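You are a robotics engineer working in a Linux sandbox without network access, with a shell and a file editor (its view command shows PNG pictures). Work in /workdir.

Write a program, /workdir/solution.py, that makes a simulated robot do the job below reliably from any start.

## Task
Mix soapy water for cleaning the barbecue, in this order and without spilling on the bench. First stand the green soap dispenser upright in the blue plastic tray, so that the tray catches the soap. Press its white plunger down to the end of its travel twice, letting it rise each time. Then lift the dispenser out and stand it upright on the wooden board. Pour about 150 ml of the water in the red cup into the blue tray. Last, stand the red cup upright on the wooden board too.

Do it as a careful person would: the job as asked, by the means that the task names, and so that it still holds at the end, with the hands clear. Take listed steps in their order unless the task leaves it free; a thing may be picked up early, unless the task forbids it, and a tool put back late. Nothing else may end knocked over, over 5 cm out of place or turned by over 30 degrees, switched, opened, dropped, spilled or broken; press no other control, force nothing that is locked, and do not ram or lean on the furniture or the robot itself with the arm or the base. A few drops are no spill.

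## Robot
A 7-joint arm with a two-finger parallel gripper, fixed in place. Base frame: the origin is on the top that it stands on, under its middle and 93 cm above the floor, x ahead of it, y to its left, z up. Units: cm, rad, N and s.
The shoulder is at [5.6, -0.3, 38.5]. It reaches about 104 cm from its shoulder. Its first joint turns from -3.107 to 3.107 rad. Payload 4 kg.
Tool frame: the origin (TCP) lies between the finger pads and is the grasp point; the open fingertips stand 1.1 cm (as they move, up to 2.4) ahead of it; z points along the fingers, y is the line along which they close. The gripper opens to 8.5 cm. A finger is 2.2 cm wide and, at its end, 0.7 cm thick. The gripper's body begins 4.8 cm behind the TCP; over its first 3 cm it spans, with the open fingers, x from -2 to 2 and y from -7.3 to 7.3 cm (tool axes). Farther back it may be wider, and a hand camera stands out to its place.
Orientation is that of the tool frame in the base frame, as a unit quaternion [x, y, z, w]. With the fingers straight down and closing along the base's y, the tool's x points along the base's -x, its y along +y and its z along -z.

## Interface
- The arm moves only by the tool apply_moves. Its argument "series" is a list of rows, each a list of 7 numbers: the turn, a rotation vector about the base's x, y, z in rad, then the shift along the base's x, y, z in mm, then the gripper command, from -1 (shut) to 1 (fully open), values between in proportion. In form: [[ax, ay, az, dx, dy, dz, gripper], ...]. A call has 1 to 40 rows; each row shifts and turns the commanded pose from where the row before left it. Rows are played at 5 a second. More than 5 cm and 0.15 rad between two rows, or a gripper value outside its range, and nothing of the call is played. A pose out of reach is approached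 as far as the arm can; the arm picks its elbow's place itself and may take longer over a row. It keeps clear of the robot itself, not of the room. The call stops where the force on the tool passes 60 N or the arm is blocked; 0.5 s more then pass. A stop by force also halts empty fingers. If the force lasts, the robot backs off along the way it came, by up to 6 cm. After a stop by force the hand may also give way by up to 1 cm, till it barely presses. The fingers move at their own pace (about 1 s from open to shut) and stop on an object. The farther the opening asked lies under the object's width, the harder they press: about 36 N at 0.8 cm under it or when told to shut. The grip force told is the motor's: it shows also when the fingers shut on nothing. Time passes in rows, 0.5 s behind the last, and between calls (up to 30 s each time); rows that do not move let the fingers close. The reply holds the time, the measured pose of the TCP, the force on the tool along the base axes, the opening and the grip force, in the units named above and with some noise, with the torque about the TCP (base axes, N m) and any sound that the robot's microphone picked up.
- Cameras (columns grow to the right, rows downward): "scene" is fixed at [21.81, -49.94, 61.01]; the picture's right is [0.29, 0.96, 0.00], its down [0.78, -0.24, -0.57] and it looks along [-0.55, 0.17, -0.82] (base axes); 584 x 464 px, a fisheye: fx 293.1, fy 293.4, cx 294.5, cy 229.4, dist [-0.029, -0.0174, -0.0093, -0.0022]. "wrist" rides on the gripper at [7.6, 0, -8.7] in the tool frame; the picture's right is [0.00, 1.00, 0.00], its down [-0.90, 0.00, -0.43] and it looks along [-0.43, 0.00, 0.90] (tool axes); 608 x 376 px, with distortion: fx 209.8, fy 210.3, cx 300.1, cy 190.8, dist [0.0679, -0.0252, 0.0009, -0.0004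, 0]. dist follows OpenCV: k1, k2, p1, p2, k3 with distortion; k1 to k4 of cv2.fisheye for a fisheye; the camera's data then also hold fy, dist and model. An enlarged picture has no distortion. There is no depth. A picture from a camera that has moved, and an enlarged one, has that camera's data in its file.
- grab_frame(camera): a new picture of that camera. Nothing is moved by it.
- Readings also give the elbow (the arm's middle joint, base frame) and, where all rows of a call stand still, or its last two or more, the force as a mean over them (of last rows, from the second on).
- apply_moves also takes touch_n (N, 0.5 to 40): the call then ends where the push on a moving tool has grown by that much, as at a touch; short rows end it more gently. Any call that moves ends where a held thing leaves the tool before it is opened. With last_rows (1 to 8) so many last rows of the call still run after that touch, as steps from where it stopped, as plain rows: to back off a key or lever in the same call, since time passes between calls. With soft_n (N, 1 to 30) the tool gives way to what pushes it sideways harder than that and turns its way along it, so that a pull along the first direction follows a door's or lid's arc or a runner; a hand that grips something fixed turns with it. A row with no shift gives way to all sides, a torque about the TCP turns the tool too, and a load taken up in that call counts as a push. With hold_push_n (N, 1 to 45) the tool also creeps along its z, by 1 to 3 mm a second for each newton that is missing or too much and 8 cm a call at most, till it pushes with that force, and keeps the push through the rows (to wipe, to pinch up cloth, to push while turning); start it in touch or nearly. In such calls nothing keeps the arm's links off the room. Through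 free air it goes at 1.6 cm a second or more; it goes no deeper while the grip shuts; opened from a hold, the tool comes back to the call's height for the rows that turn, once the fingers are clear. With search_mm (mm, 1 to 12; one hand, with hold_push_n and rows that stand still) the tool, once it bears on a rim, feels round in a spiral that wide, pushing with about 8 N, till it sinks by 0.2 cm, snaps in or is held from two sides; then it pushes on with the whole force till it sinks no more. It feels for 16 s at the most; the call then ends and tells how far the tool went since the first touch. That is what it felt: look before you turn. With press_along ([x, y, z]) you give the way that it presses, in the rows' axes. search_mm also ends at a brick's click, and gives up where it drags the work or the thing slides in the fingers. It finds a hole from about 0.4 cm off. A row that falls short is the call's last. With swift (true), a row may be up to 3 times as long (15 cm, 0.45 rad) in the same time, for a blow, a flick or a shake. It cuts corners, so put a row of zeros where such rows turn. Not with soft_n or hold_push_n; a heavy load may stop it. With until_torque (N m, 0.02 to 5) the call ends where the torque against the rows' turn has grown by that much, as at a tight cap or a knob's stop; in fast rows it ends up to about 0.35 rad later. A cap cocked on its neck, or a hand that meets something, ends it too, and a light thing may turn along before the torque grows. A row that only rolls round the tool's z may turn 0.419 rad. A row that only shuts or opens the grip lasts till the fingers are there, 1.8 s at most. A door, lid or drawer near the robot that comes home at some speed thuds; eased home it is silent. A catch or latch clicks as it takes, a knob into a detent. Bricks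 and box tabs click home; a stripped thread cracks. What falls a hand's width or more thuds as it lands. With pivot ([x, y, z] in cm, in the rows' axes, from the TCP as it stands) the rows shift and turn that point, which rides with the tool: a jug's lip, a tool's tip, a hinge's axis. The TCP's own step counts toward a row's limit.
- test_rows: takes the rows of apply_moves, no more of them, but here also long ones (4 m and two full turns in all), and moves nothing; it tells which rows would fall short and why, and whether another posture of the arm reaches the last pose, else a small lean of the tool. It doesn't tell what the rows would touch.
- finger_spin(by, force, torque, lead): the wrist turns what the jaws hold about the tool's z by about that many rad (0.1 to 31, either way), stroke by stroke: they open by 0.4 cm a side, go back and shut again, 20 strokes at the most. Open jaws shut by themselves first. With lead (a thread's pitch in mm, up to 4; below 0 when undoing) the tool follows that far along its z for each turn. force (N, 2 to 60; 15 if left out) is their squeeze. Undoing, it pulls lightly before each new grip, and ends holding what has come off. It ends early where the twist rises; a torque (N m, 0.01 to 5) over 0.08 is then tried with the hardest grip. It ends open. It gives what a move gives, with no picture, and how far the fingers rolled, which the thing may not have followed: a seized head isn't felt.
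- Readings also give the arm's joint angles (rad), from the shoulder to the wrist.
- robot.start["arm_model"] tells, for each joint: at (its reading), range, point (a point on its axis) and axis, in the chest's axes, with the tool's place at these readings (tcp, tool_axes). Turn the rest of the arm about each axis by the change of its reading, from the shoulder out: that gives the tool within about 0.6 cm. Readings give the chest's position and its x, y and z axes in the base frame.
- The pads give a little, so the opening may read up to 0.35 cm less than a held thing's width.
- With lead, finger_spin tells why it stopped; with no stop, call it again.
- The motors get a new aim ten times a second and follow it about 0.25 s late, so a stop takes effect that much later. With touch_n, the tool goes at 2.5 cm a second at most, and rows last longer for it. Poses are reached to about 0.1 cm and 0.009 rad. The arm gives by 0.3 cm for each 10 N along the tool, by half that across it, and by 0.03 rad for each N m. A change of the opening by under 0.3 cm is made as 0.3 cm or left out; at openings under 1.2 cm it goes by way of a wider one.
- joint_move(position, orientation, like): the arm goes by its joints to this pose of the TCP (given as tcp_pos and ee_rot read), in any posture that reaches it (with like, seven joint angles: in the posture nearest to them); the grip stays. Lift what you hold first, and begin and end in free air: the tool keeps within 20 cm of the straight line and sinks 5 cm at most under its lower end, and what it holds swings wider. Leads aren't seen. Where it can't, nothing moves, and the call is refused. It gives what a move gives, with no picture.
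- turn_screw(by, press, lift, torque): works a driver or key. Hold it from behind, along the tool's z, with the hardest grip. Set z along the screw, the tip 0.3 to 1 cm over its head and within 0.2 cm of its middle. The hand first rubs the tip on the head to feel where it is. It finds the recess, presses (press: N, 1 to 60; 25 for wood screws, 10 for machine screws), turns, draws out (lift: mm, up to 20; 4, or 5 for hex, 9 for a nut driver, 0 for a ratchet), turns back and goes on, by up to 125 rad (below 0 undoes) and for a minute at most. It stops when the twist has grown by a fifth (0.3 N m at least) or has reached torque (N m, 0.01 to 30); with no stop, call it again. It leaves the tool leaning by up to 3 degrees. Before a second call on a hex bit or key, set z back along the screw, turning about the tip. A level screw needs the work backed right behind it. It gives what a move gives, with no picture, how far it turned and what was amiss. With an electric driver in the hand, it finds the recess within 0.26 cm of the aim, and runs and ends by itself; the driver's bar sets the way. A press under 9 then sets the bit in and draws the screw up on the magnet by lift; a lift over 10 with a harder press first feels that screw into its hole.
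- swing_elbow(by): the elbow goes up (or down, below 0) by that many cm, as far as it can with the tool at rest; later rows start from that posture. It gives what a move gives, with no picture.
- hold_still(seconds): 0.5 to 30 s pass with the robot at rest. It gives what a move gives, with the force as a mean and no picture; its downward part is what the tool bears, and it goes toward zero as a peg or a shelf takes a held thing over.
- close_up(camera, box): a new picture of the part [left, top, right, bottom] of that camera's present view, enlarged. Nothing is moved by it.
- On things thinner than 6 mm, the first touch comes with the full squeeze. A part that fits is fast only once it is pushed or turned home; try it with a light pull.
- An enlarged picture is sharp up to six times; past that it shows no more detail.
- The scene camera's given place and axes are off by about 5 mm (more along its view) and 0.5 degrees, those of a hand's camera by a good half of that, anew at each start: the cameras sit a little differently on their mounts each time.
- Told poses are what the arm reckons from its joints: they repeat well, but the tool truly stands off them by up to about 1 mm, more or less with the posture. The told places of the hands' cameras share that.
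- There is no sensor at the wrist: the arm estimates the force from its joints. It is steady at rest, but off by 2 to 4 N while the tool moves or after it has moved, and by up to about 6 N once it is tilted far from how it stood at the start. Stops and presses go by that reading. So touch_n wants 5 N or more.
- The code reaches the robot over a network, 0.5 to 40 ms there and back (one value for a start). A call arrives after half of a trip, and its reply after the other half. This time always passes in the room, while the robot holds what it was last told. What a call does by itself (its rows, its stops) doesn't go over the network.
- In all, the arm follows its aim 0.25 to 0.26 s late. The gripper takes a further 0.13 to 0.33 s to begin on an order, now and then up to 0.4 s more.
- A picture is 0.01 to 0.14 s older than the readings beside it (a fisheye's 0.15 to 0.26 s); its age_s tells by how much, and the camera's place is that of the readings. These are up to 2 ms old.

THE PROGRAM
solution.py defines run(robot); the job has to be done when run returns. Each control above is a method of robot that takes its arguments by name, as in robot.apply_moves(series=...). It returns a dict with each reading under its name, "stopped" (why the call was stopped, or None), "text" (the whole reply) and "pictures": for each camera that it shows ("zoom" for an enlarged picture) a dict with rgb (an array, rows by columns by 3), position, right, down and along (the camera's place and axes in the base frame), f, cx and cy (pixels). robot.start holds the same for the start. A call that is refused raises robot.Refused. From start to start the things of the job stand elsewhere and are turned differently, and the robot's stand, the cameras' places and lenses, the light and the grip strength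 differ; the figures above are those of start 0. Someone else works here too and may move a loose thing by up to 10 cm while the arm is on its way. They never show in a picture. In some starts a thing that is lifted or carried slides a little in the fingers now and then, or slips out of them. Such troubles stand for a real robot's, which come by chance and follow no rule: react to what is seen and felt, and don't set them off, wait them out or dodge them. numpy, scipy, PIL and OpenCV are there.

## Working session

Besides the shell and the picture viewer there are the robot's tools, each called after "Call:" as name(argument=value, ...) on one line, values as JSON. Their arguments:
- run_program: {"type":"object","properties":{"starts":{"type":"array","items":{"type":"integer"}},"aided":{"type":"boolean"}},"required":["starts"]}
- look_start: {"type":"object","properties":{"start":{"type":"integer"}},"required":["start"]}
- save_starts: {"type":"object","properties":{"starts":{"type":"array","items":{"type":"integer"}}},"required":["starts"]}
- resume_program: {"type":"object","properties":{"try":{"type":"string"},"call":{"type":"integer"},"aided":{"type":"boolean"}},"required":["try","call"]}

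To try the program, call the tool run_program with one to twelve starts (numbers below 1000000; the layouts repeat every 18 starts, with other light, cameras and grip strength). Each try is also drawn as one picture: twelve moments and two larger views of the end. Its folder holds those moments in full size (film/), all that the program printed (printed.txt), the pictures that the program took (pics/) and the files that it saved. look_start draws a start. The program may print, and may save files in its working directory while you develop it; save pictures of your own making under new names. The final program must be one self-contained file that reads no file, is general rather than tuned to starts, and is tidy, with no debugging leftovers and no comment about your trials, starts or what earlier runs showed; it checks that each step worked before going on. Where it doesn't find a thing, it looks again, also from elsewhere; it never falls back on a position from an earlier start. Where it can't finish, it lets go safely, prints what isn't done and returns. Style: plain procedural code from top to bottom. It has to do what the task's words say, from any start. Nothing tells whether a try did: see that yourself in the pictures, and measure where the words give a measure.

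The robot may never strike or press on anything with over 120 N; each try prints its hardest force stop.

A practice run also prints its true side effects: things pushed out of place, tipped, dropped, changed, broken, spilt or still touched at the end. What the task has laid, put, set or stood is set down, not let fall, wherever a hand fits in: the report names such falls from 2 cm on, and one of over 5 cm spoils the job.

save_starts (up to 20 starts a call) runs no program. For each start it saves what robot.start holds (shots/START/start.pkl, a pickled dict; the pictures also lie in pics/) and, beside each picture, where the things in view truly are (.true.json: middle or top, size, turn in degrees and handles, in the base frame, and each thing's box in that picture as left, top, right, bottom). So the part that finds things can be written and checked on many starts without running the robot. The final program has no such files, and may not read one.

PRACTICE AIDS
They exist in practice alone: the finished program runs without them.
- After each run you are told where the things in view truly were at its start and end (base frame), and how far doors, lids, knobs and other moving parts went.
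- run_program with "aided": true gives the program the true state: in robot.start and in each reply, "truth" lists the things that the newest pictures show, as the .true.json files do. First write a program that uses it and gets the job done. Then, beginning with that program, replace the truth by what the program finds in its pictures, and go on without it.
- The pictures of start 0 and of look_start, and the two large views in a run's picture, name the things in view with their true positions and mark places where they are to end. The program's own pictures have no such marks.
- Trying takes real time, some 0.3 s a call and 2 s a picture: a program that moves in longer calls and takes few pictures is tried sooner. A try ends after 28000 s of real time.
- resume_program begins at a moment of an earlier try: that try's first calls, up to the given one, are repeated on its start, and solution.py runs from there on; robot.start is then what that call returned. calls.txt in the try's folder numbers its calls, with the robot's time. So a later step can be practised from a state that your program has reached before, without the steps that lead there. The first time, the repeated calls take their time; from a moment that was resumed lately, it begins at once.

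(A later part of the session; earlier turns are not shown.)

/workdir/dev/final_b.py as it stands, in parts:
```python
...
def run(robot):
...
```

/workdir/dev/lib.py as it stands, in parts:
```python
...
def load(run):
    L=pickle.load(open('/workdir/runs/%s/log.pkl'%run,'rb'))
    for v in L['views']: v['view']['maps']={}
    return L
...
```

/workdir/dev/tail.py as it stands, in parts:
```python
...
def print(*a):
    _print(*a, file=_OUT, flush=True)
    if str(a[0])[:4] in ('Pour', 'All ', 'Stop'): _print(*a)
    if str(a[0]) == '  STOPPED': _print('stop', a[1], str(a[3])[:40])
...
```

View /workdir/dev/slips038.png

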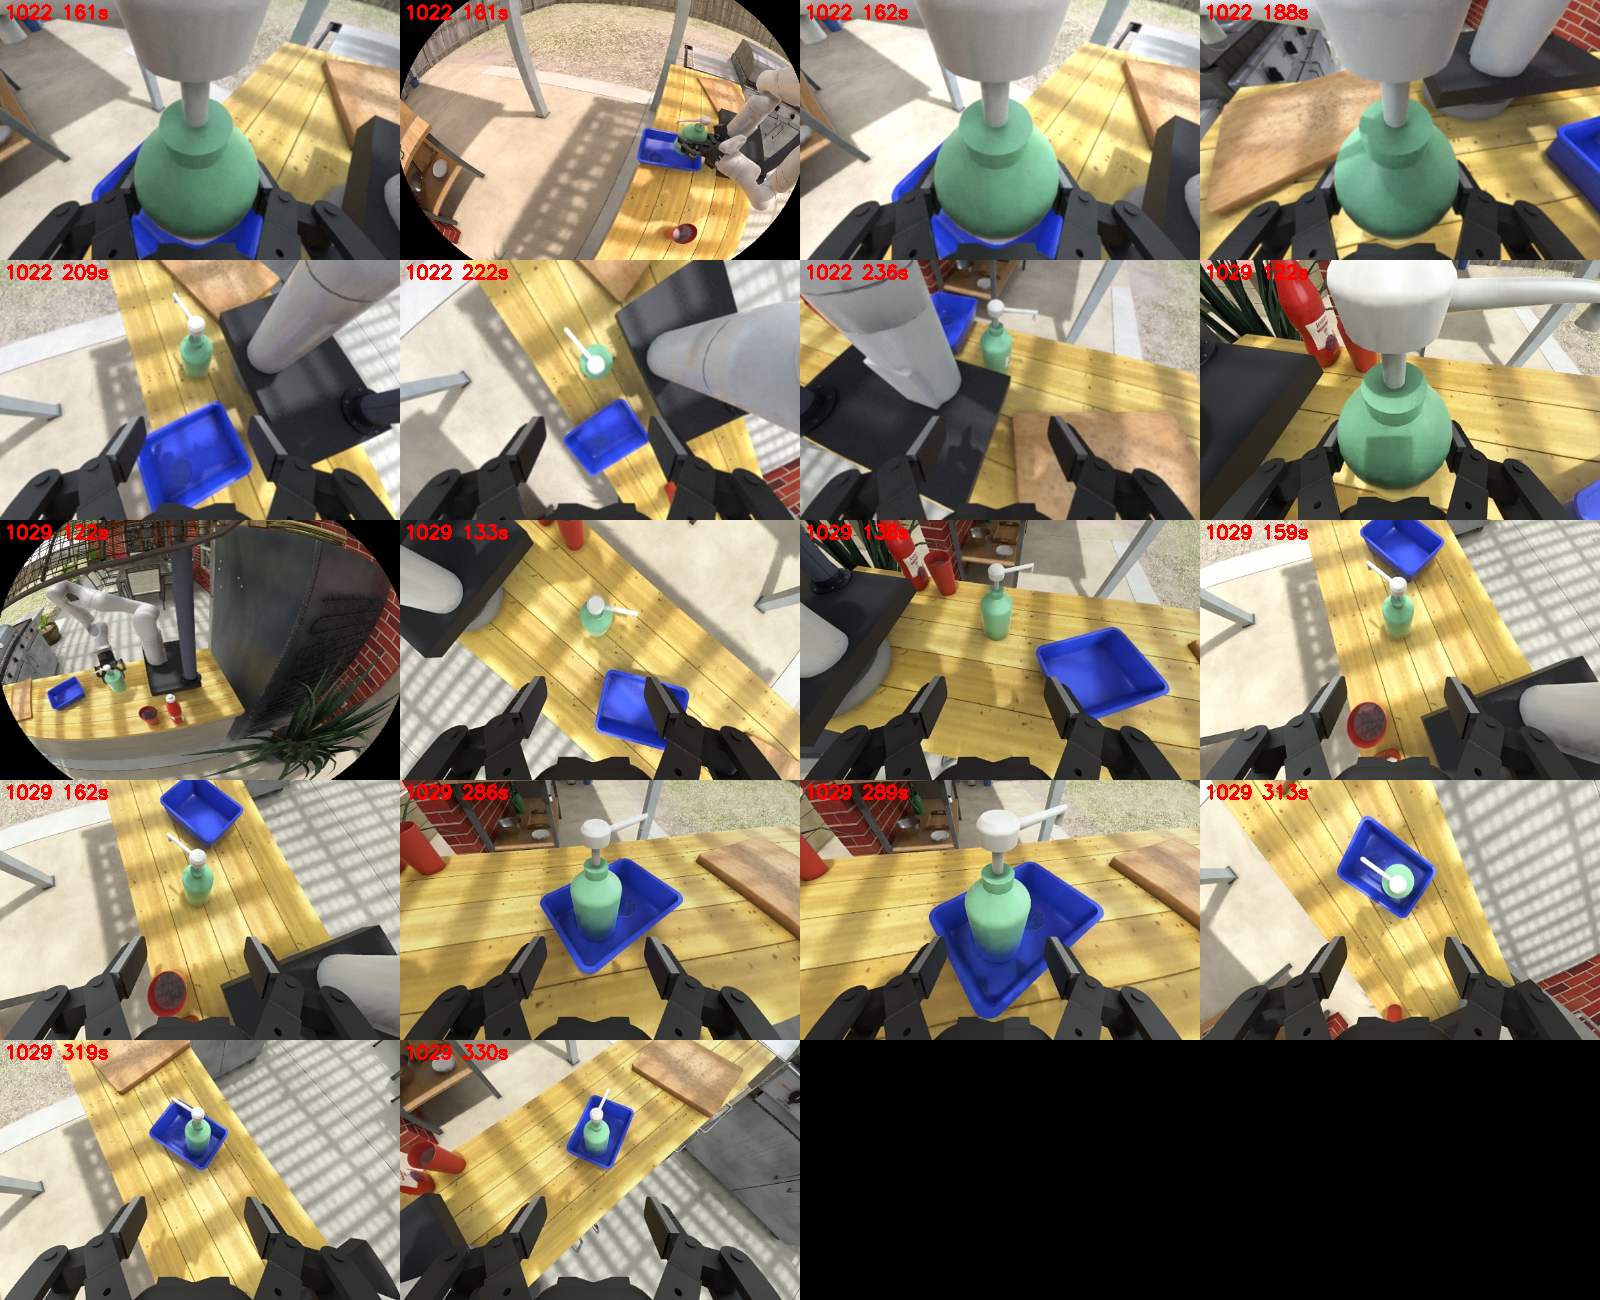

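Call:
run_program(starts=[1032,1033,1034,1035,1036,1037,1050,1051,1052,1053,1054,1055])

```text
start 1032: the program ran to its end; ended at 427 s after 274 calls; force stops 0; side effects: none; picture: runs/039_start1032/film.png
truly, at the start (base frame, cm): dish soap dispenser middle [5.7, -24.3, 6.6], turned -68.0 degrees; blue plastic tray middle [8.9, -42.6, 2.8], turned 11.0 degrees; dish soap pump middle [4.6, -24.8, 16.5], slid to -0.0 (shut 0.0, open 1.3); wooden board middle [11.0, -84.4, 1.1], turned -150.0 degrees; plastic cup middle [33.7, 1.1, 5.0], turned -74.0 degrees
truly, at the end (base frame, cm): dish soap dispenser middle [20.3, -79.7, 8.8], turned -1.0 degrees; blue plastic tray middle [4.4, -47.3, 2.8], turned 15.0 degrees; dish soap pump middle [20.3, -80.9, 18.7], slid to -0.0 (shut 0.0, open 1.3); wooden board middle [11.0, -84.4, 1.1], turned -150.0 degrees; plastic cup middle [3.4, -82.1, 7.2], turned 120.0 degrees
truly, parts that move: dish soap pump slides from 0 (shut) to 13 (open) mm: -0 at the start, -0 to 13 on the way, -0 at the end; top bench drawer slides from 0 (shut) to 330 (open) mm: 0 at the start, 0 to 0 on the way, 0 at the end; left grill knob turns from 0 (shut) to 180 (open) degrees: 0 at the start, 0 to 0 on the way, 0 at the end
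Poured about 155 of 205 ml.
All steps are done.

start 1033: the program ran to its end; ended at 357 s after 235 calls; force stops 0; side effects: none; picture: runs/039_start1033/film.png
truly, at the start (base frame, cm): dish soap dispenser middle [1.9, 49.2, 6.6], turned 119.0 degrees; blue plastic tray middle [28.1, 13.7, 2.8], turned 132.0 degrees; dish soap pump middle [3.0, 49.8, 16.5], slid to -0.0 (shut 0.0, open 1.3); wooden board middle [17.3, -35.9, 1.1], turned 167.0 degrees; plastic cup middle [21.1, 44.0, 5.0], turned -91.0 degrees
truly, at the end (base frame, cm): dish soap dispenser middle [6.3, -33.8, 8.8], turned -66.0 degrees; blue plastic tray middle [28.1, 13.7, 2.8], turned 132.0 degrees; dish soap pump middle [5.2, -34.3, 18.7], slid to -0.0 (shut 0.0, open 1.3); wooden board middle [17.3, -35.9, 1.1], turned 167.0 degrees; plastic cup middle [22.7, -37.4, 7.2], turned 120.0 degrees
truly, parts that move: dish soap pump slides from 0 (shut) to 13 (open) mm: -0 at the start, -0 to 13 on the way, -0 at the end; top bench drawer slides from 0 (shut) to 330 (open) mm: 0 at the start, 0 to 0 on the way, 0 at the end
Poured about 151 of 204 ml.
All steps are done.

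start 1034: the program ran to its end; ended at 359 s after 236 calls; force stops 0; side effects: none; picture: runs/039_start1034/film.png
truly, at the start (base frame, cm): dish soap dispenser middle [26.9, 21.1, 6.6], turned 90.0 degrees; blue plastic tray middle [45.9, 25.1, 2.8], turned 134.0 degrees; dish soap pump middle [28.1, 21.1, 16.5], slid to -0.0 (shut 0.0, open 1.3); wooden board middle [84.1, 22.6, 1.1], turned 34.0 degrees; plastic cup middle [23.9, 32.3, 5.0], turned -36.0 degrees
truly, at the end (base frame, cm): dish soap dispenser middle [89.5, 26.3, 8.8], turned 138.0 degrees; blue plastic tray middle [45.9, 25.1, 2.8], turned 134.0 degrees; dish soap pump middle [90.3, 27.2, 18.7], slid to -0.0 (shut 0.0, open 1.3); wooden board middle [84.1, 22.6, 1.1], turned 34.0 degrees; plastic cup middle [75.1, 16.5, 7.2], turned 153.0 degrees
truly, parts that move: dish soap pump slides from 0 (shut) to 13 (open) mm: -0 at the start, -0 to 13 on the way, -0 at the end; top bench drawer slides from 0 (shut) to 330 (open) mm: 0 at the start, 0 to 0 on the way, 0 at the end
Poured about 156 of 205 ml.
All steps are done.

start 1035: the program ran to its end; ended at 351 s after 222 calls; force stops 0; side effects: none; picture: runs/039_start1035/film.png
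truly, at the start (base frame, cm): dish soap dispenser middle [0.6, 33.3, 6.6], turned 52.0 degrees; blue plastic tray middle [28.0, 19.1, 2.8], turned -100.0 degrees; dish soap pump middle [1.6, 32.5, 16.5], slid to -0.0 (shut 0.0, open 1.3); wooden board middle [21.2, -37.8, 1.1], turned 70.0 degrees; plastic cup middle [14.9, 49.5, 5.0], turned 111.0 degrees
truly, at the end (base frame, cm): dish soap dispenser middle [17.8, -48.2, 8.8], turned -90.0 degrees; blue plastic tray middle [28.0, 19.1, 2.8], turned -100.0 degrees; dish soap pump middle [16.5, -48.2, 18.7], slid to -0.0 (shut 0.0, open 1.3); wooden board middle [21.2, -37.8, 1.1], turned 70.0 degrees; plastic cup middle [23.3, -32.8, 7.2], turned -49.0 degrees
truly, parts that move: dish soap pump slides from 0 (shut) to 13 (open) mm: -0 at the start, -0 to 13 on the way, -0 at the end
Poured about 150 of 205 ml.
All steps are done.

start 1036: the program ran to its end; ended at 318 s after 201 calls; force stops 0; side effects: none; picture: runs/039_start1036/film.png
truly, at the start (base frame, cm): dish soap dispenser middle [47.9, 0.1, 6.6], turned 166.0 degrees; blue plastic tray middle [49.1, 24.6, 2.8], turned 89.0 degrees; dish soap pump middle [48.2, 1.3, 16.5], slid to -0.0 (shut 0.0, open 1.3); wooden board middle [82.8, 11.6, 1.1], turned 140.0 degrees; plastic cup middle [32.8, 29.9, 5.0], turned -69.0 degrees; washing-up liquid middle [-5.0, 34.0, 11.3], turned 90.0 degrees
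truly, at the end (base frame, cm): dish soap dispenser middle [91.3, 4.1, 8.8], turned 79.0 degrees; blue plastic tray middle [49.1, 24.6, 2.8], turned 89.0 degrees; dish soap pump middle [92.5, 3.9, 18.7], slid to -0.0 (shut 0.0, open 1.3); wooden board middle [82.8, 11.6, 1.1], turned 140.0 degrees; plastic cup middle [78.6, 14.9, 7.2], turned 151.0 degrees
truly, parts that move: dish soap pump slides from 0 (shut) to 13 (open) mm: -0 at the start, -0 to 13 on the way, -0 at the end; top bench drawer slides from 0 (shut) to 330 (open) mm: 0 at the start, 0 to 0 on the way, 0 at the end
Poured about 149 of 204 ml.
All steps are done.

start 1037: the program ran to its end; ended at 261 s after 170 calls; force stops 0; side effects: none; picture: runs/039_start1037/film.png
truly, at the start (base frame, cm): dish soap dispenser middle [23.1, -19.7, 6.6], turned 83.0 degrees; blue plastic tray middle [52.3, -19.0, 2.8], turned 167.0 degrees; dish soap pump middle [24.3, -19.9, 16.5], slid to -0.0 (shut 0.0, open 1.3); wooden board middle [73.5, -58.2, 1.1], turned -108.0 degrees; plastic cup middle [37.2, 6.4, 5.0], turned 88.0 degrees
truly, at the end (base frame, cm): dish soap dispenser middle [77.1, -47.8, 8.8], turned 25.0 degrees; blue plastic tray middle [52.4, -19.0, 2.8], turned 167.0 degrees; dish soap pump middle [77.6, -48.9, 18.7], slid to -0.0 (shut 0.0, open 1.3); wooden board middle [73.5, -58.2, 1.1], turned -108.0 degrees; plastic cup middle [66.1, -61.6, 7.2], turned -33.0 degrees
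truly, parts that move: dish soap pump slides from 0 (shut) to 13 (open) mm: -0 at the start, -0 to 13 on the way, -0 at the end; top bench drawer slides from 0 (shut) to 330 (open) mm: 0 at the start, 0 to 0 on the way, 0 at the end
Poured about 157 of 201 ml.
All steps are done.

start 1050: the program ran to its end; ended at 346 s after 225 calls; force stops 0; side effects: none; picture: runs/039_start1050/film.png
truly, at the start (base frame, cm): dish soap dispenser middle [5.7, -24.3, 6.6], turned -68.0 degrees; blue plastic tray middle [8.9, -42.6, 2.8], turned 11.0 degrees; dish soap pump middle [4.6, -24.8, 16.5], slid to -0.0 (shut 0.0, open 1.3); wooden board middle [11.0, -84.4, 1.1], turned -150.0 degrees; plastic cup middle [33.7, 1.1, 5.0], turned -74.0 degrees
truly, at the end (base frame, cm): dish soap dispenser middle [20.3, -79.3, 8.8], turned 33.0 degrees; blue plastic tray middle [18.3, -45.7, 2.8], turned 13.0 degrees; dish soap pump middle [21.0, -80.3, 18.7], slid to -0.0 (shut 0.0, open 1.3); wooden board middle [11.0, -84.4, 1.1], turned -150.0 degrees; plastic cup middle [6.1, -87.3, 7.2], turned 136.0 degrees
truly, parts that move: dish soap pump slides from 0 (shut) to 13 (open) mm: -0 at the start, -0 to 13 on the way, -0 at the end; top bench drawer slides from 0 (shut) to 330 (open) mm: 0 at the start, 0 to 0 on the way, 0 at the end; left grill knob turns from 0 (shut) to 180 (open) degrees: 0 at the start, 0 to 0 on the way, 0 at the end
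Poured about 146 of 197 ml.
All steps are done.

start 1051: the program ran to its end; ended at 544 s after 351 calls; force stops 0; side effects: none; picture: runs/039_start1051/film.png
truly, at the start (base frame, cm): dish soap dispenser middle [1.9, 49.2, 6.6], turned 119.0 degrees; blue plastic tray middle [28.1, 13.7, 2.8], turned 132.0 degrees; dish soap pump middle [3.0, 49.8, 16.5], slid to -0.0 (shut 0.0, open 1.3); wooden board middle [17.3, -35.9, 1.1], turned 167.0 degrees; plastic cup middle [21.1, 44.0, 5.0], turned -91.0 degrees
truly, at the end (base frame, cm): dish soap dispenser middle [27.9, -38.2, 8.8], turned -148.0 degrees; blue plastic tray middle [28.1, 13.7, 2.8], turned 132.0 degrees; dish soap pump middle [27.2, -37.2, 18.7], slid to -0.0 (shut 0.0, open 1.3); wooden board middle [17.3, -35.9, 1.1], turned 167.0 degrees; plastic cup middle [6.6, -33.4, 7.2], turned 38.0 degrees
truly, parts that move: dish soap pump slides from 0 (shut) to 13 (open) mm: -0 at the start, -0 to 13 on the way, -0 at the end
Poured about 154 of 198 ml.
All steps are done.

start 1052: the program ran to its end; ended at 299 s after 188 calls; force stops 0; side effects: none; picture: runs/039_start1052/film.png
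truly, at the start (base frame, cm): dish soap dispenser middle [26.9, 21.1, 6.6], turned 90.0 degrees; blue plastic tray middle [45.9, 25.1, 2.8], turned 134.0 degrees; dish soap pump middle [28.1, 21.1, 16.5], slid to -0.0 (shut 0.0, open 1.3); wooden board middle [84.1, 22.6, 1.1], turned 34.0 degrees; plastic cup middle [23.9, 32.3, 5.0], turned -36.0 degrees
truly, at the end (base frame, cm): dish soap dispenser middle [78.6, 12.0, 8.8], turned 59.0 degrees; blue plastic tray middle [45.9, 25.1, 2.8], turned 134.0 degrees; dish soap pump middle [79.6, 11.4, 18.7], slid to -0.0 (shut 0.0, open 1.3); wooden board middle [84.1, 22.6, 1.1], turned 34.0 degrees; plastic cup middle [93.1, 28.5, 7.2], turned -179.0 degrees
truly, parts that move: dish soap pump slides from 0 (shut) to 13 (open) mm: -0 at the start, -0 to 13 on the way, -0 at the end
Poured about 151 of 201 ml.
All steps are done.

start 1053: the program ran to its end; ended at 359 s after 231 calls; force stops 0; side effects: none; picture: runs/039_start1053/film.png
truly, at the start (base frame, cm): dish soap dispenser middle [0.6, 33.3, 6.6], turned 52.0 degrees; blue plastic tray middle [28.0, 19.1, 2.8], turned -100.0 degrees; dish soap pump middle [1.6, 32.5, 16.5], slid to -0.0 (shut 0.0, open 1.3); wooden board middle [21.2, -37.8, 1.1], turned 70.0 degrees; plastic cup middle [14.9, 49.5, 5.0], turned 111.0 degrees
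truly, at the end (base frame, cm): dish soap dispenser middle [17.3, -48.0, 8.8], turned -70.0 degrees; blue plastic tray middle [28.0, 19.1, 2.8], turned -100.0 degrees; dish soap pump middle [16.1, -48.4, 18.7], slid to -0.0 (shut 0.0, open 1.3); wooden board middle [21.2, -37.8, 1.1], turned 70.0 degrees; plastic cup middle [23.4, -32.8, 7.2], turned -60.0 degrees
truly, parts that move: dish soap pump slides from 0 (shut) to 13 (open) mm: -0 at the start, -0 to 13 on the way, -0 at the end
Poured about 150 of 197 ml.
All steps are done.

start 1054: the program ran to its end; ended at 366 s after 244 calls; force stops 0; side effects: none; picture: runs/039_start1054/film.png
truly, at the start (base frame, cm): dish soap dispenser middle [47.9, 0.1, 6.6], turned 166.0 degrees; blue plastic tray middle [49.1, 24.6, 2.8], turned 89.0 degrees; dish soap pump middle [48.2, 1.3, 16.5], slid to -0.0 (shut 0.0, open 1.3); wooden board middle [82.8, 11.6, 1.1], turned 140.0 degrees; plastic cup middle [32.8, 29.9, 5.0], turned -69.0 degrees
truly, at the end (base frame, cm): dish soap dispenser middle [74.0, 19.2, 8.8], turned 119.0 degrees; blue plastic tray middle [49.1, 24.6, 2.8], turned 89.0 degrees; dish soap pump middle [75.1, 19.7, 18.7], slid to -0.0 (shut 0.0, open 1.3); wooden board middle [82.8, 11.6, 1.1], turned 140.0 degrees; plastic cup middle [90.7, 4.6, 7.2], turned -180.0 degrees
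truly, parts that move: dish soap pump slides from 0 (shut) to 13 (open) mm: -0 at the start, -0 to 13 on the way, -0 at the end; top bench drawer slides from 0 (shut) to 330 (open) mm: 0 at the start, 0 to 0 on the way, 0 at the end
Poured about 151 of 204 ml.
All steps are done.

start 1055: the program ran to its end; ended at 365 s after 238 calls; force stops 0; side effects: none; picture: runs/039_start1055/film.png
truly, at the start (base frame, cm): dish soap dispenser middle [23.1, -19.7, 6.6], turned 83.0 degrees; blue plastic tray middle [52.3, -19.0, 2.8], turned 167.0 degrees; dish soap pump middle [24.3, -19.9, 16.5], slid to -0.0 (shut 0.0, open 1.3); wooden board middle [73.5, -58.2, 1.1], turned -108.0 degrees; plastic cup middle [37.2, 6.4, 5.0], turned 88.0 degrees
truly, at the end (base frame, cm): dish soap dispenser middle [66.8, -61.5, 8.8], turned -39.0 degrees; blue plastic tray middle [52.4, -19.0, 2.8], turned 168.0 degrees; dish soap pump middle [66.0, -62.4, 18.7], slid to -0.0 (shut 0.0, open 1.3); wooden board middle [73.5, -58.2, 1.1], turned -108.0 degrees; plastic cup middle [71.7, -46.4, 7.2], turned -83.0 degrees
truly, parts that move: dish soap pump slides from 0 (shut) to 13 (open) mm: -0 at the start, -0 to 13 on the way, -0 at the end; top bench drawer slides from 0 (shut) to 330 (open) mm: 0 at the start, 0 to 0 on the way, 0 at the end
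Poured about 154 of 202 ml.
All steps are done.
```

```bash
cd /workdir && for s in 1032 1050 1051; do echo "== $s"; awk '{k=$4; if(k==p){n++} else {if(p!="")printf "%s%s@%d ", substr(p,1,1), (n>1?n:""), t; p=k;n=1;t=$2}} END{print ""}' runs/039_start$s/calls.txt | cut -c1-1500; done
python - <<'E'
import glob,re,itertools
for d in sorted(glob.glob('/workdir/runs/03[89]_start*')):
    c=[l.split() for l in open(d+'/calls.txt')]
    s=' '.join(f"{k[0]}{len(list(g))}" for k,g in itertools.groupby(x[3] for x in c))
    takes=re.findall(r'a1 g1 a(\d+)',s)
    mid=len(re.findall(r'j\d+ a2',s))
    print(d[-4:],'takes',takes,'let go in mid-carry',mid)
E
cmp solution.py runs/039_start1055/solution.py && echo same
```

```text
== 1032
j3@2 g@6 j2@8 g@9 j3@11 g@14 j7@16 g@27 j9@29 g@42 j10@49 g@64 j7@67 g@78 a@80 g@80 a3@84 g3@88 j@92 a2@93 j3@97 g@100 j8@102 g@115 j5@117 g@123 j3@129 g@132 j8@135 g@149 a@152 g@152 a3@155 g2@159 a5@160 j3@169 g@173 j3@174 g@178 j8@180 g@192 j3@197 g@200 j9@203 g@217 a@220 g@220 a3@224 g2@227 j4@230 g2@234 a5@235 j3@247 g@249 j3@251 g@254 a2@257 h@260 a6@264 h@273 a@274 h@275 a6@278 h@287 a2@289 j2@293 g@294 j2@297 g@299 a@301 g@301 a3@305 g2@310 j8@312 g2@321 a5@321 j3@332 g@335 j4@338 g@343 j3@345 g@348 a@350 g@350 a3@354 g2@358 j12@360 g@372 h@374 g@374 c@375 a2@377 h@388 a@392 h@394 g@394 c@394 g@395 j7@402 g2@410 a5@411 j3@421 g@425 j@426 
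== 1050
j4@2 g@7 j2@10 g@11 j3@14 g@16 j7@18 g@29 j8@32 g@45 j10@52 g@70 h@71 g@71 j7@74 g@85 a@87 g@87 a3@91 g3@96 j19@99 g@125 h@126 g2@126 j9@129 g2@141 a5@142 j3@154 g@157 j2@160 g@161 a2@163 h@167 a6@170 h@180 a@180 h@181 a6@185 h@194 a2@196 j@200 g@200 j3@203 g@206 a@209 g@209 a3@212 g2@216 j10@221 g2@233 a4@234 g@239 a2@241 j3@245 g@249 j6@251 g@260 j3@262 g@265 a@268 g@268 a3@272 g2@275 j8@278 g@287 h@289 g@289 c@289 a2@291 h@302 a@306 h@308 g@308 c@308 g@309 j10@316 g2@328 a4@329 g@335 a2@337 j2@342 g@343 j@345 
== 1051
j8@2 g@15 j4@17 g@23 j3@25 g@27 j9@30 g@43 j4@45 g@50 j2@57 g@58 j10@60 g@76 a@78 g@78 a3@82 g2@86 j7@93 g2@100 a3@101 g@106 a@107 g2@107 j9@112 g@122 h@124 g2@124 j3@130 g2@133 a3@134 g@138 a@140 g2@140 j6@146 g2@153 j7@158 g2@166 a3@167 g@171 a@173 g2@173 j4@178 a2@183 j@187 g@187 j7@189 g@200 j8@202 g@214 j5@219 g@226 j8@228 g@242 a@244 g@244 a3@248 g2@251 j4@256 g2@260 a5@261 j2@273 g@274 j@276 g@276 a2@279 h@283 a5@286 h@294 a@295 h@296 a5@300 h@308 a2@309 j@314 g@314 j2@317 g@318 a@321 g@321 a3@325 g3@329 j8@335 a2@345 j13@349 g@371 j3@373 g@376 j3@378 g@381 j2@386 g@388 j3@391 g@394 a@396 g@396 a3@400 g2@403 j4@407 g2@412 a5@412 j2@422 g@424 j7@426 g@437 j7@440 g@450 a@452 g@452 a3@456 g2@459 j6@462 g@469 h@471 g@471 c@471 a2@473 h@484 a@488 h@490 g@490 c@490 g@491 j18@497 g2@518 a5@519 j2@530 g@531 j7@533 
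1020 takes ['3', '3', '4'] let go in mid-carry 0
1021 takes ['3', '3', '3'] let go in mid-carry 0
1022 takes ['3', '3', '3', '3'] let go in mid-carry 1
1023 takes ['3', '3', '3'] let go in mid-carry 0
1024 takes ['3', '5', '3', '3'] let go in mid-carry 0
1025 takes ['3', '3', '3'] let go in mid-carry 0
1026 takes ['3', '3', '3'] let go in mid-carry 0
1027 takes ['3', '3', '3'] let go in mid-carry 0
1028 takes ['3', '3', '3'] let go in mid-carry 0
1029 takes ['3', '3', '5', '3', '3'] let go in mid-carry 1
1030 takes ['3', '3', '3'] let go in mid-carry 0
1031 takes ['3', '3', '3'] let go in mid-carry 0
1032 takes ['3', '3', '3', '3', '3'] let go in mid-carry 1
1033 takes ['3', '3', '3'] let go in mid-carry 0
1034 takes ['3', '3', '3'] let go in mid-carry 0
1035 takes ['3', '3', '3'] let go in mid-carry 0
1036 takes ['3', '3', '3'] let go in mid-carry 0
1037 takes ['3', '3', '3'] let go in mid-carry 0
1050 takes ['3', '3', '3'] let go in mid-carry 0
1051 takes ['3', '3', '3', '3', '3'] let go in mid-carry 2
1052 takes ['3', '3', '3'] let go in mid-carry 0
1053 takes ['3', '3', '3'] let go in mid-carry 0
1054 takes ['3', '3', '3'] let go in mid-carry 0
1055 takes ['3', '3', '3'] let go in mid-carry 0
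same
```

View /workdir/runs/039_start1051/film.png

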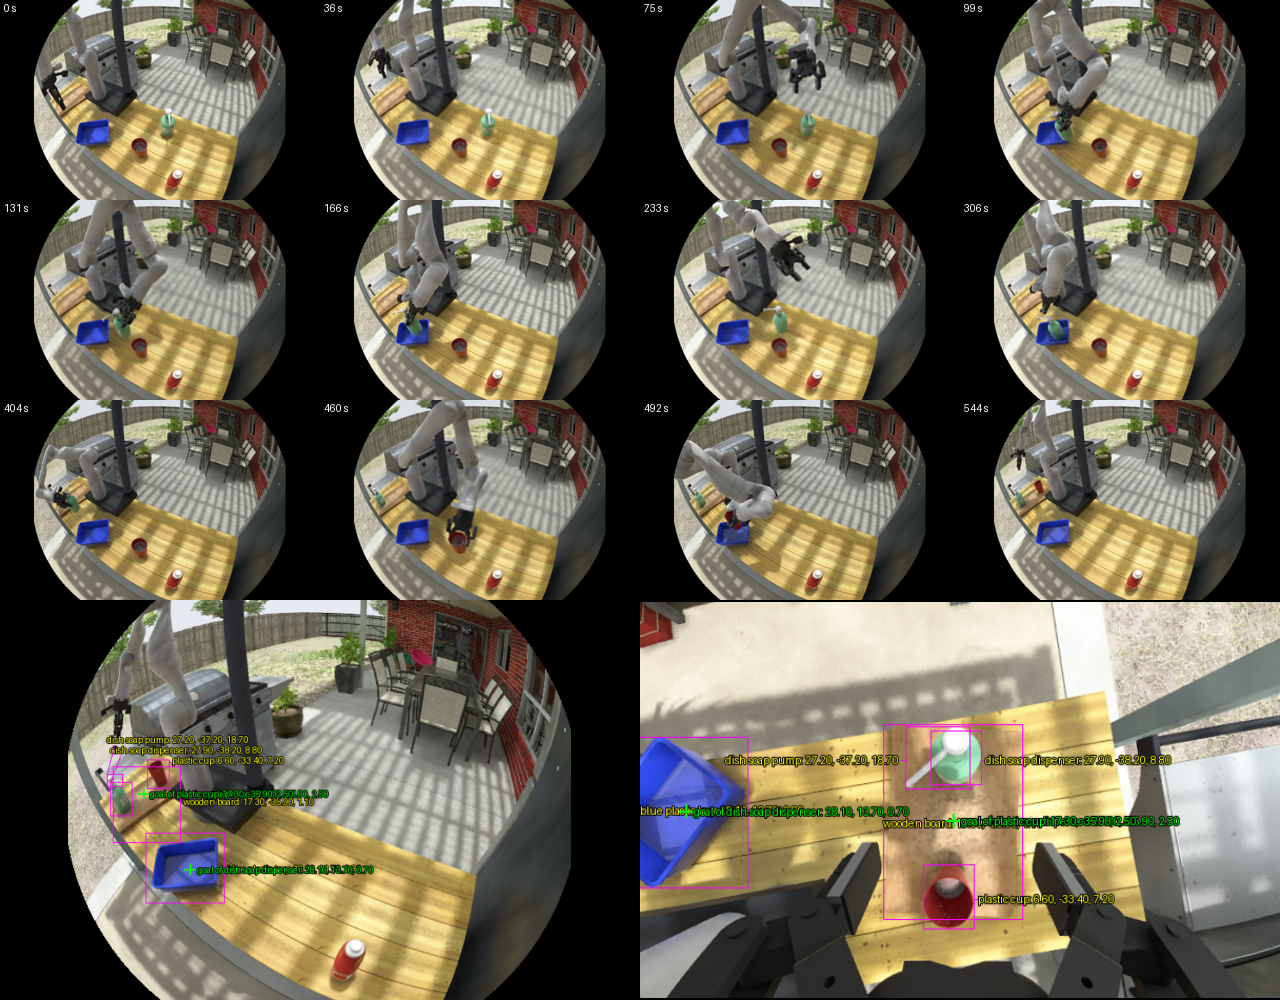

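View /workdir/runs/039_start1050/film.png

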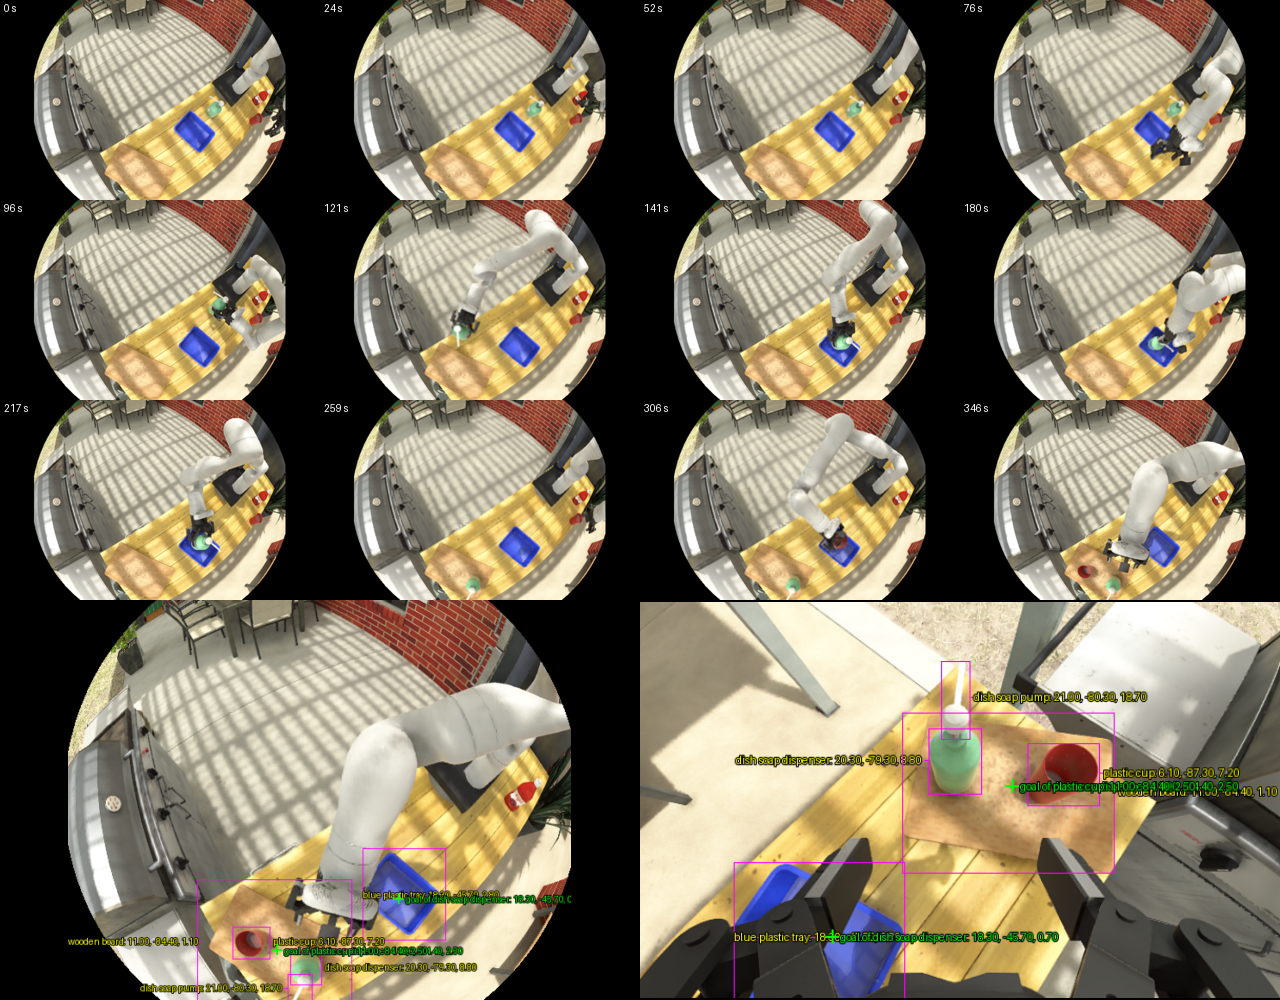

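View /workdir/runs/039_start1032/film.png

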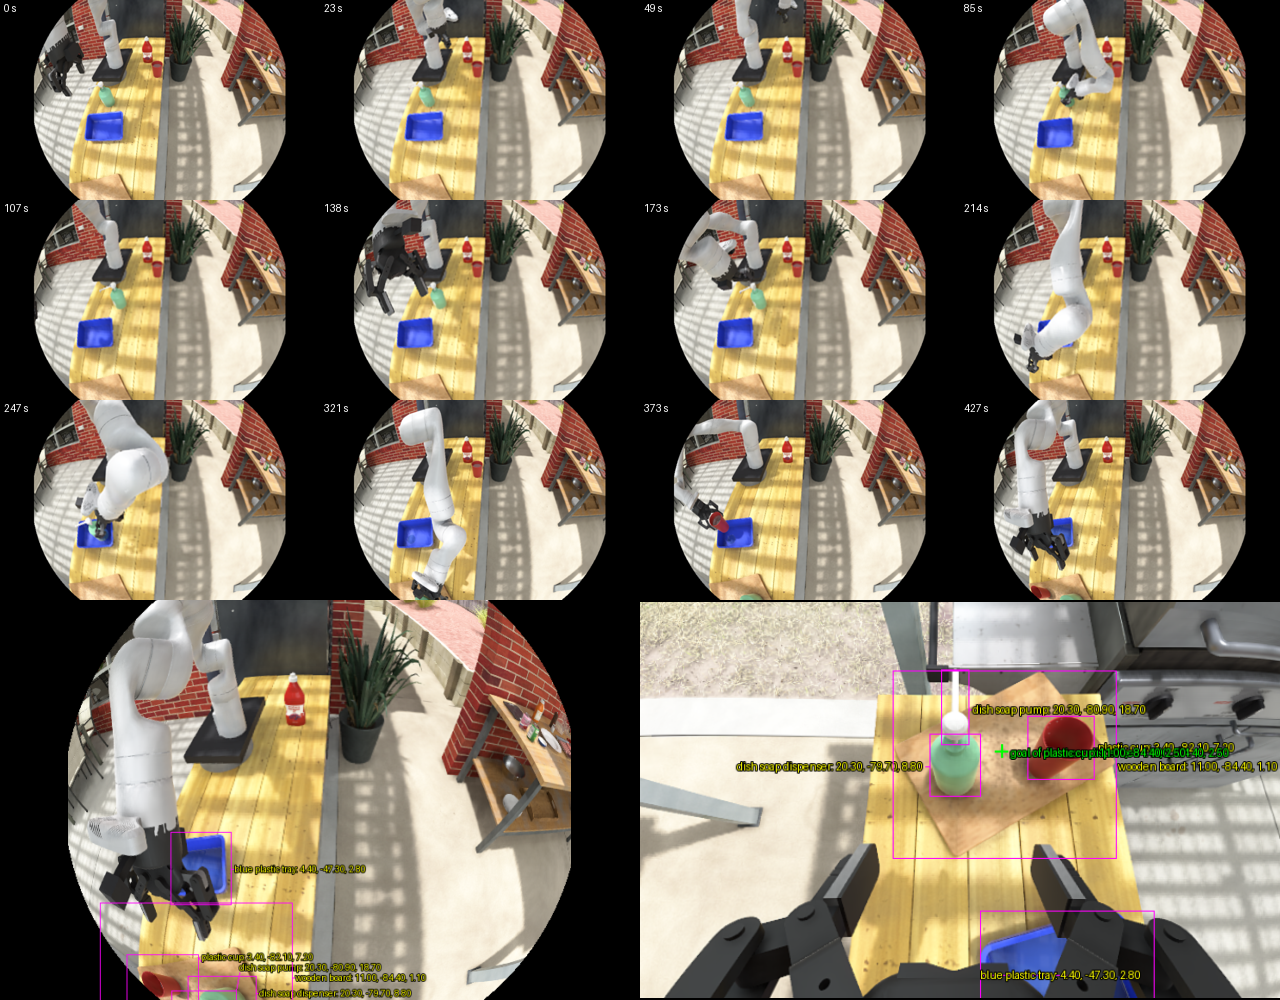

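```bash
cd /workdir && python - <<'E'
import os,cv2,json,numpy as np
def sheet(run,ranges):
    d=f'runs/{run}'
    calls=[l.split() for l in open(d+'/calls.txt')]
    g=[(int(c[0]),float(c[1])) for c in calls if c[3] in('grab_frame','close_up')]
    fs=sorted(f for f in os.listdir(d+'/pics') if f.endswith('.png') and not f.startswith('000'))
    ims=[]
    for (n,t),f in zip(g,fs):
        if any(a<=t<=b for a,b in ranges):
            j=json.load(open(d+'/pics/'+f[:-4]+'.json'))
            print(n,t,f,j['position'],j['along'])
            im=cv2.resize(cv2.imread(d+'/pics/'+f),(500,330)); cv2.putText(im,f'{run[-4:]} {t:.0f}s',(4,18),0,0.6,(0,0,255),2); ims.append(im)
    return ims
ims=sheet('039_start1051',[(99,106.9),(132,139),(165,172),(259,261)])
while len(ims)%3: ims.append(0*ims[0])
cv2.imwrite('dev/low1051.png',np.vstack([np.hstack(ims[i:i+3]) for i in range(0,len(ims),3)]))
E
awk '$2>99 && $2<109' runs/039_start1051/calls.txt
```

```text
62 100.5 077_scene.png [39.77, 64.88, 61.06] [-0.6537, -0.3472, -0.6724]
63 100.5 078_wrist.png [25.9, 16.55, 29.07] [0.161, -0.2337, -0.9589]
67 106.0 083_wrist.png [25.93, 16.53, 23.05] [0.1647, -0.2372, -0.9574]
87 133.3 106_scene.png [39.77, 64.88, 61.06] [-0.6537, -0.3472, -0.6724]
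88 133.4 107_wrist.png [25.52, 17.02, 29.02] [0.1649, -0.2355, -0.9577]
92 138.6 111_wrist.png [25.55, 16.97, 23.08] [0.1601, -0.2318, -0.9595]
111 166.4 133_scene.png [39.77, 64.88, 61.06] [-0.6537, -0.3472, -0.6724]
112 166.5 134_wrist.png [25.56, 17.03, 29.07] [0.1617, -0.2383, -0.9577]
116 171.7 138_wrist.png [25.52, 17.06, 23.4] [0.1617, -0.2384, -0.9577]
171 260.3 199_scene.png [39.77, 64.88, 61.06] [-0.6537, -0.3472, -0.6724]
172 260.3 200_wrist.png [24.8, 17.55, 28.43] [0.2725, -0.2709, -0.9232]
60 99.6 s joint_move
61 100.4 s joint_move
62 100.5 s grab_frame
63 100.5 s grab_frame
64 101.3 s apply_moves
65 104.8 s apply_moves
66 105.9 s apply_moves
67 106.0 s grab_frame
68 107.8 s apply_moves
69 107.8 s grab_frame
70 107.9 s grab_frame
```

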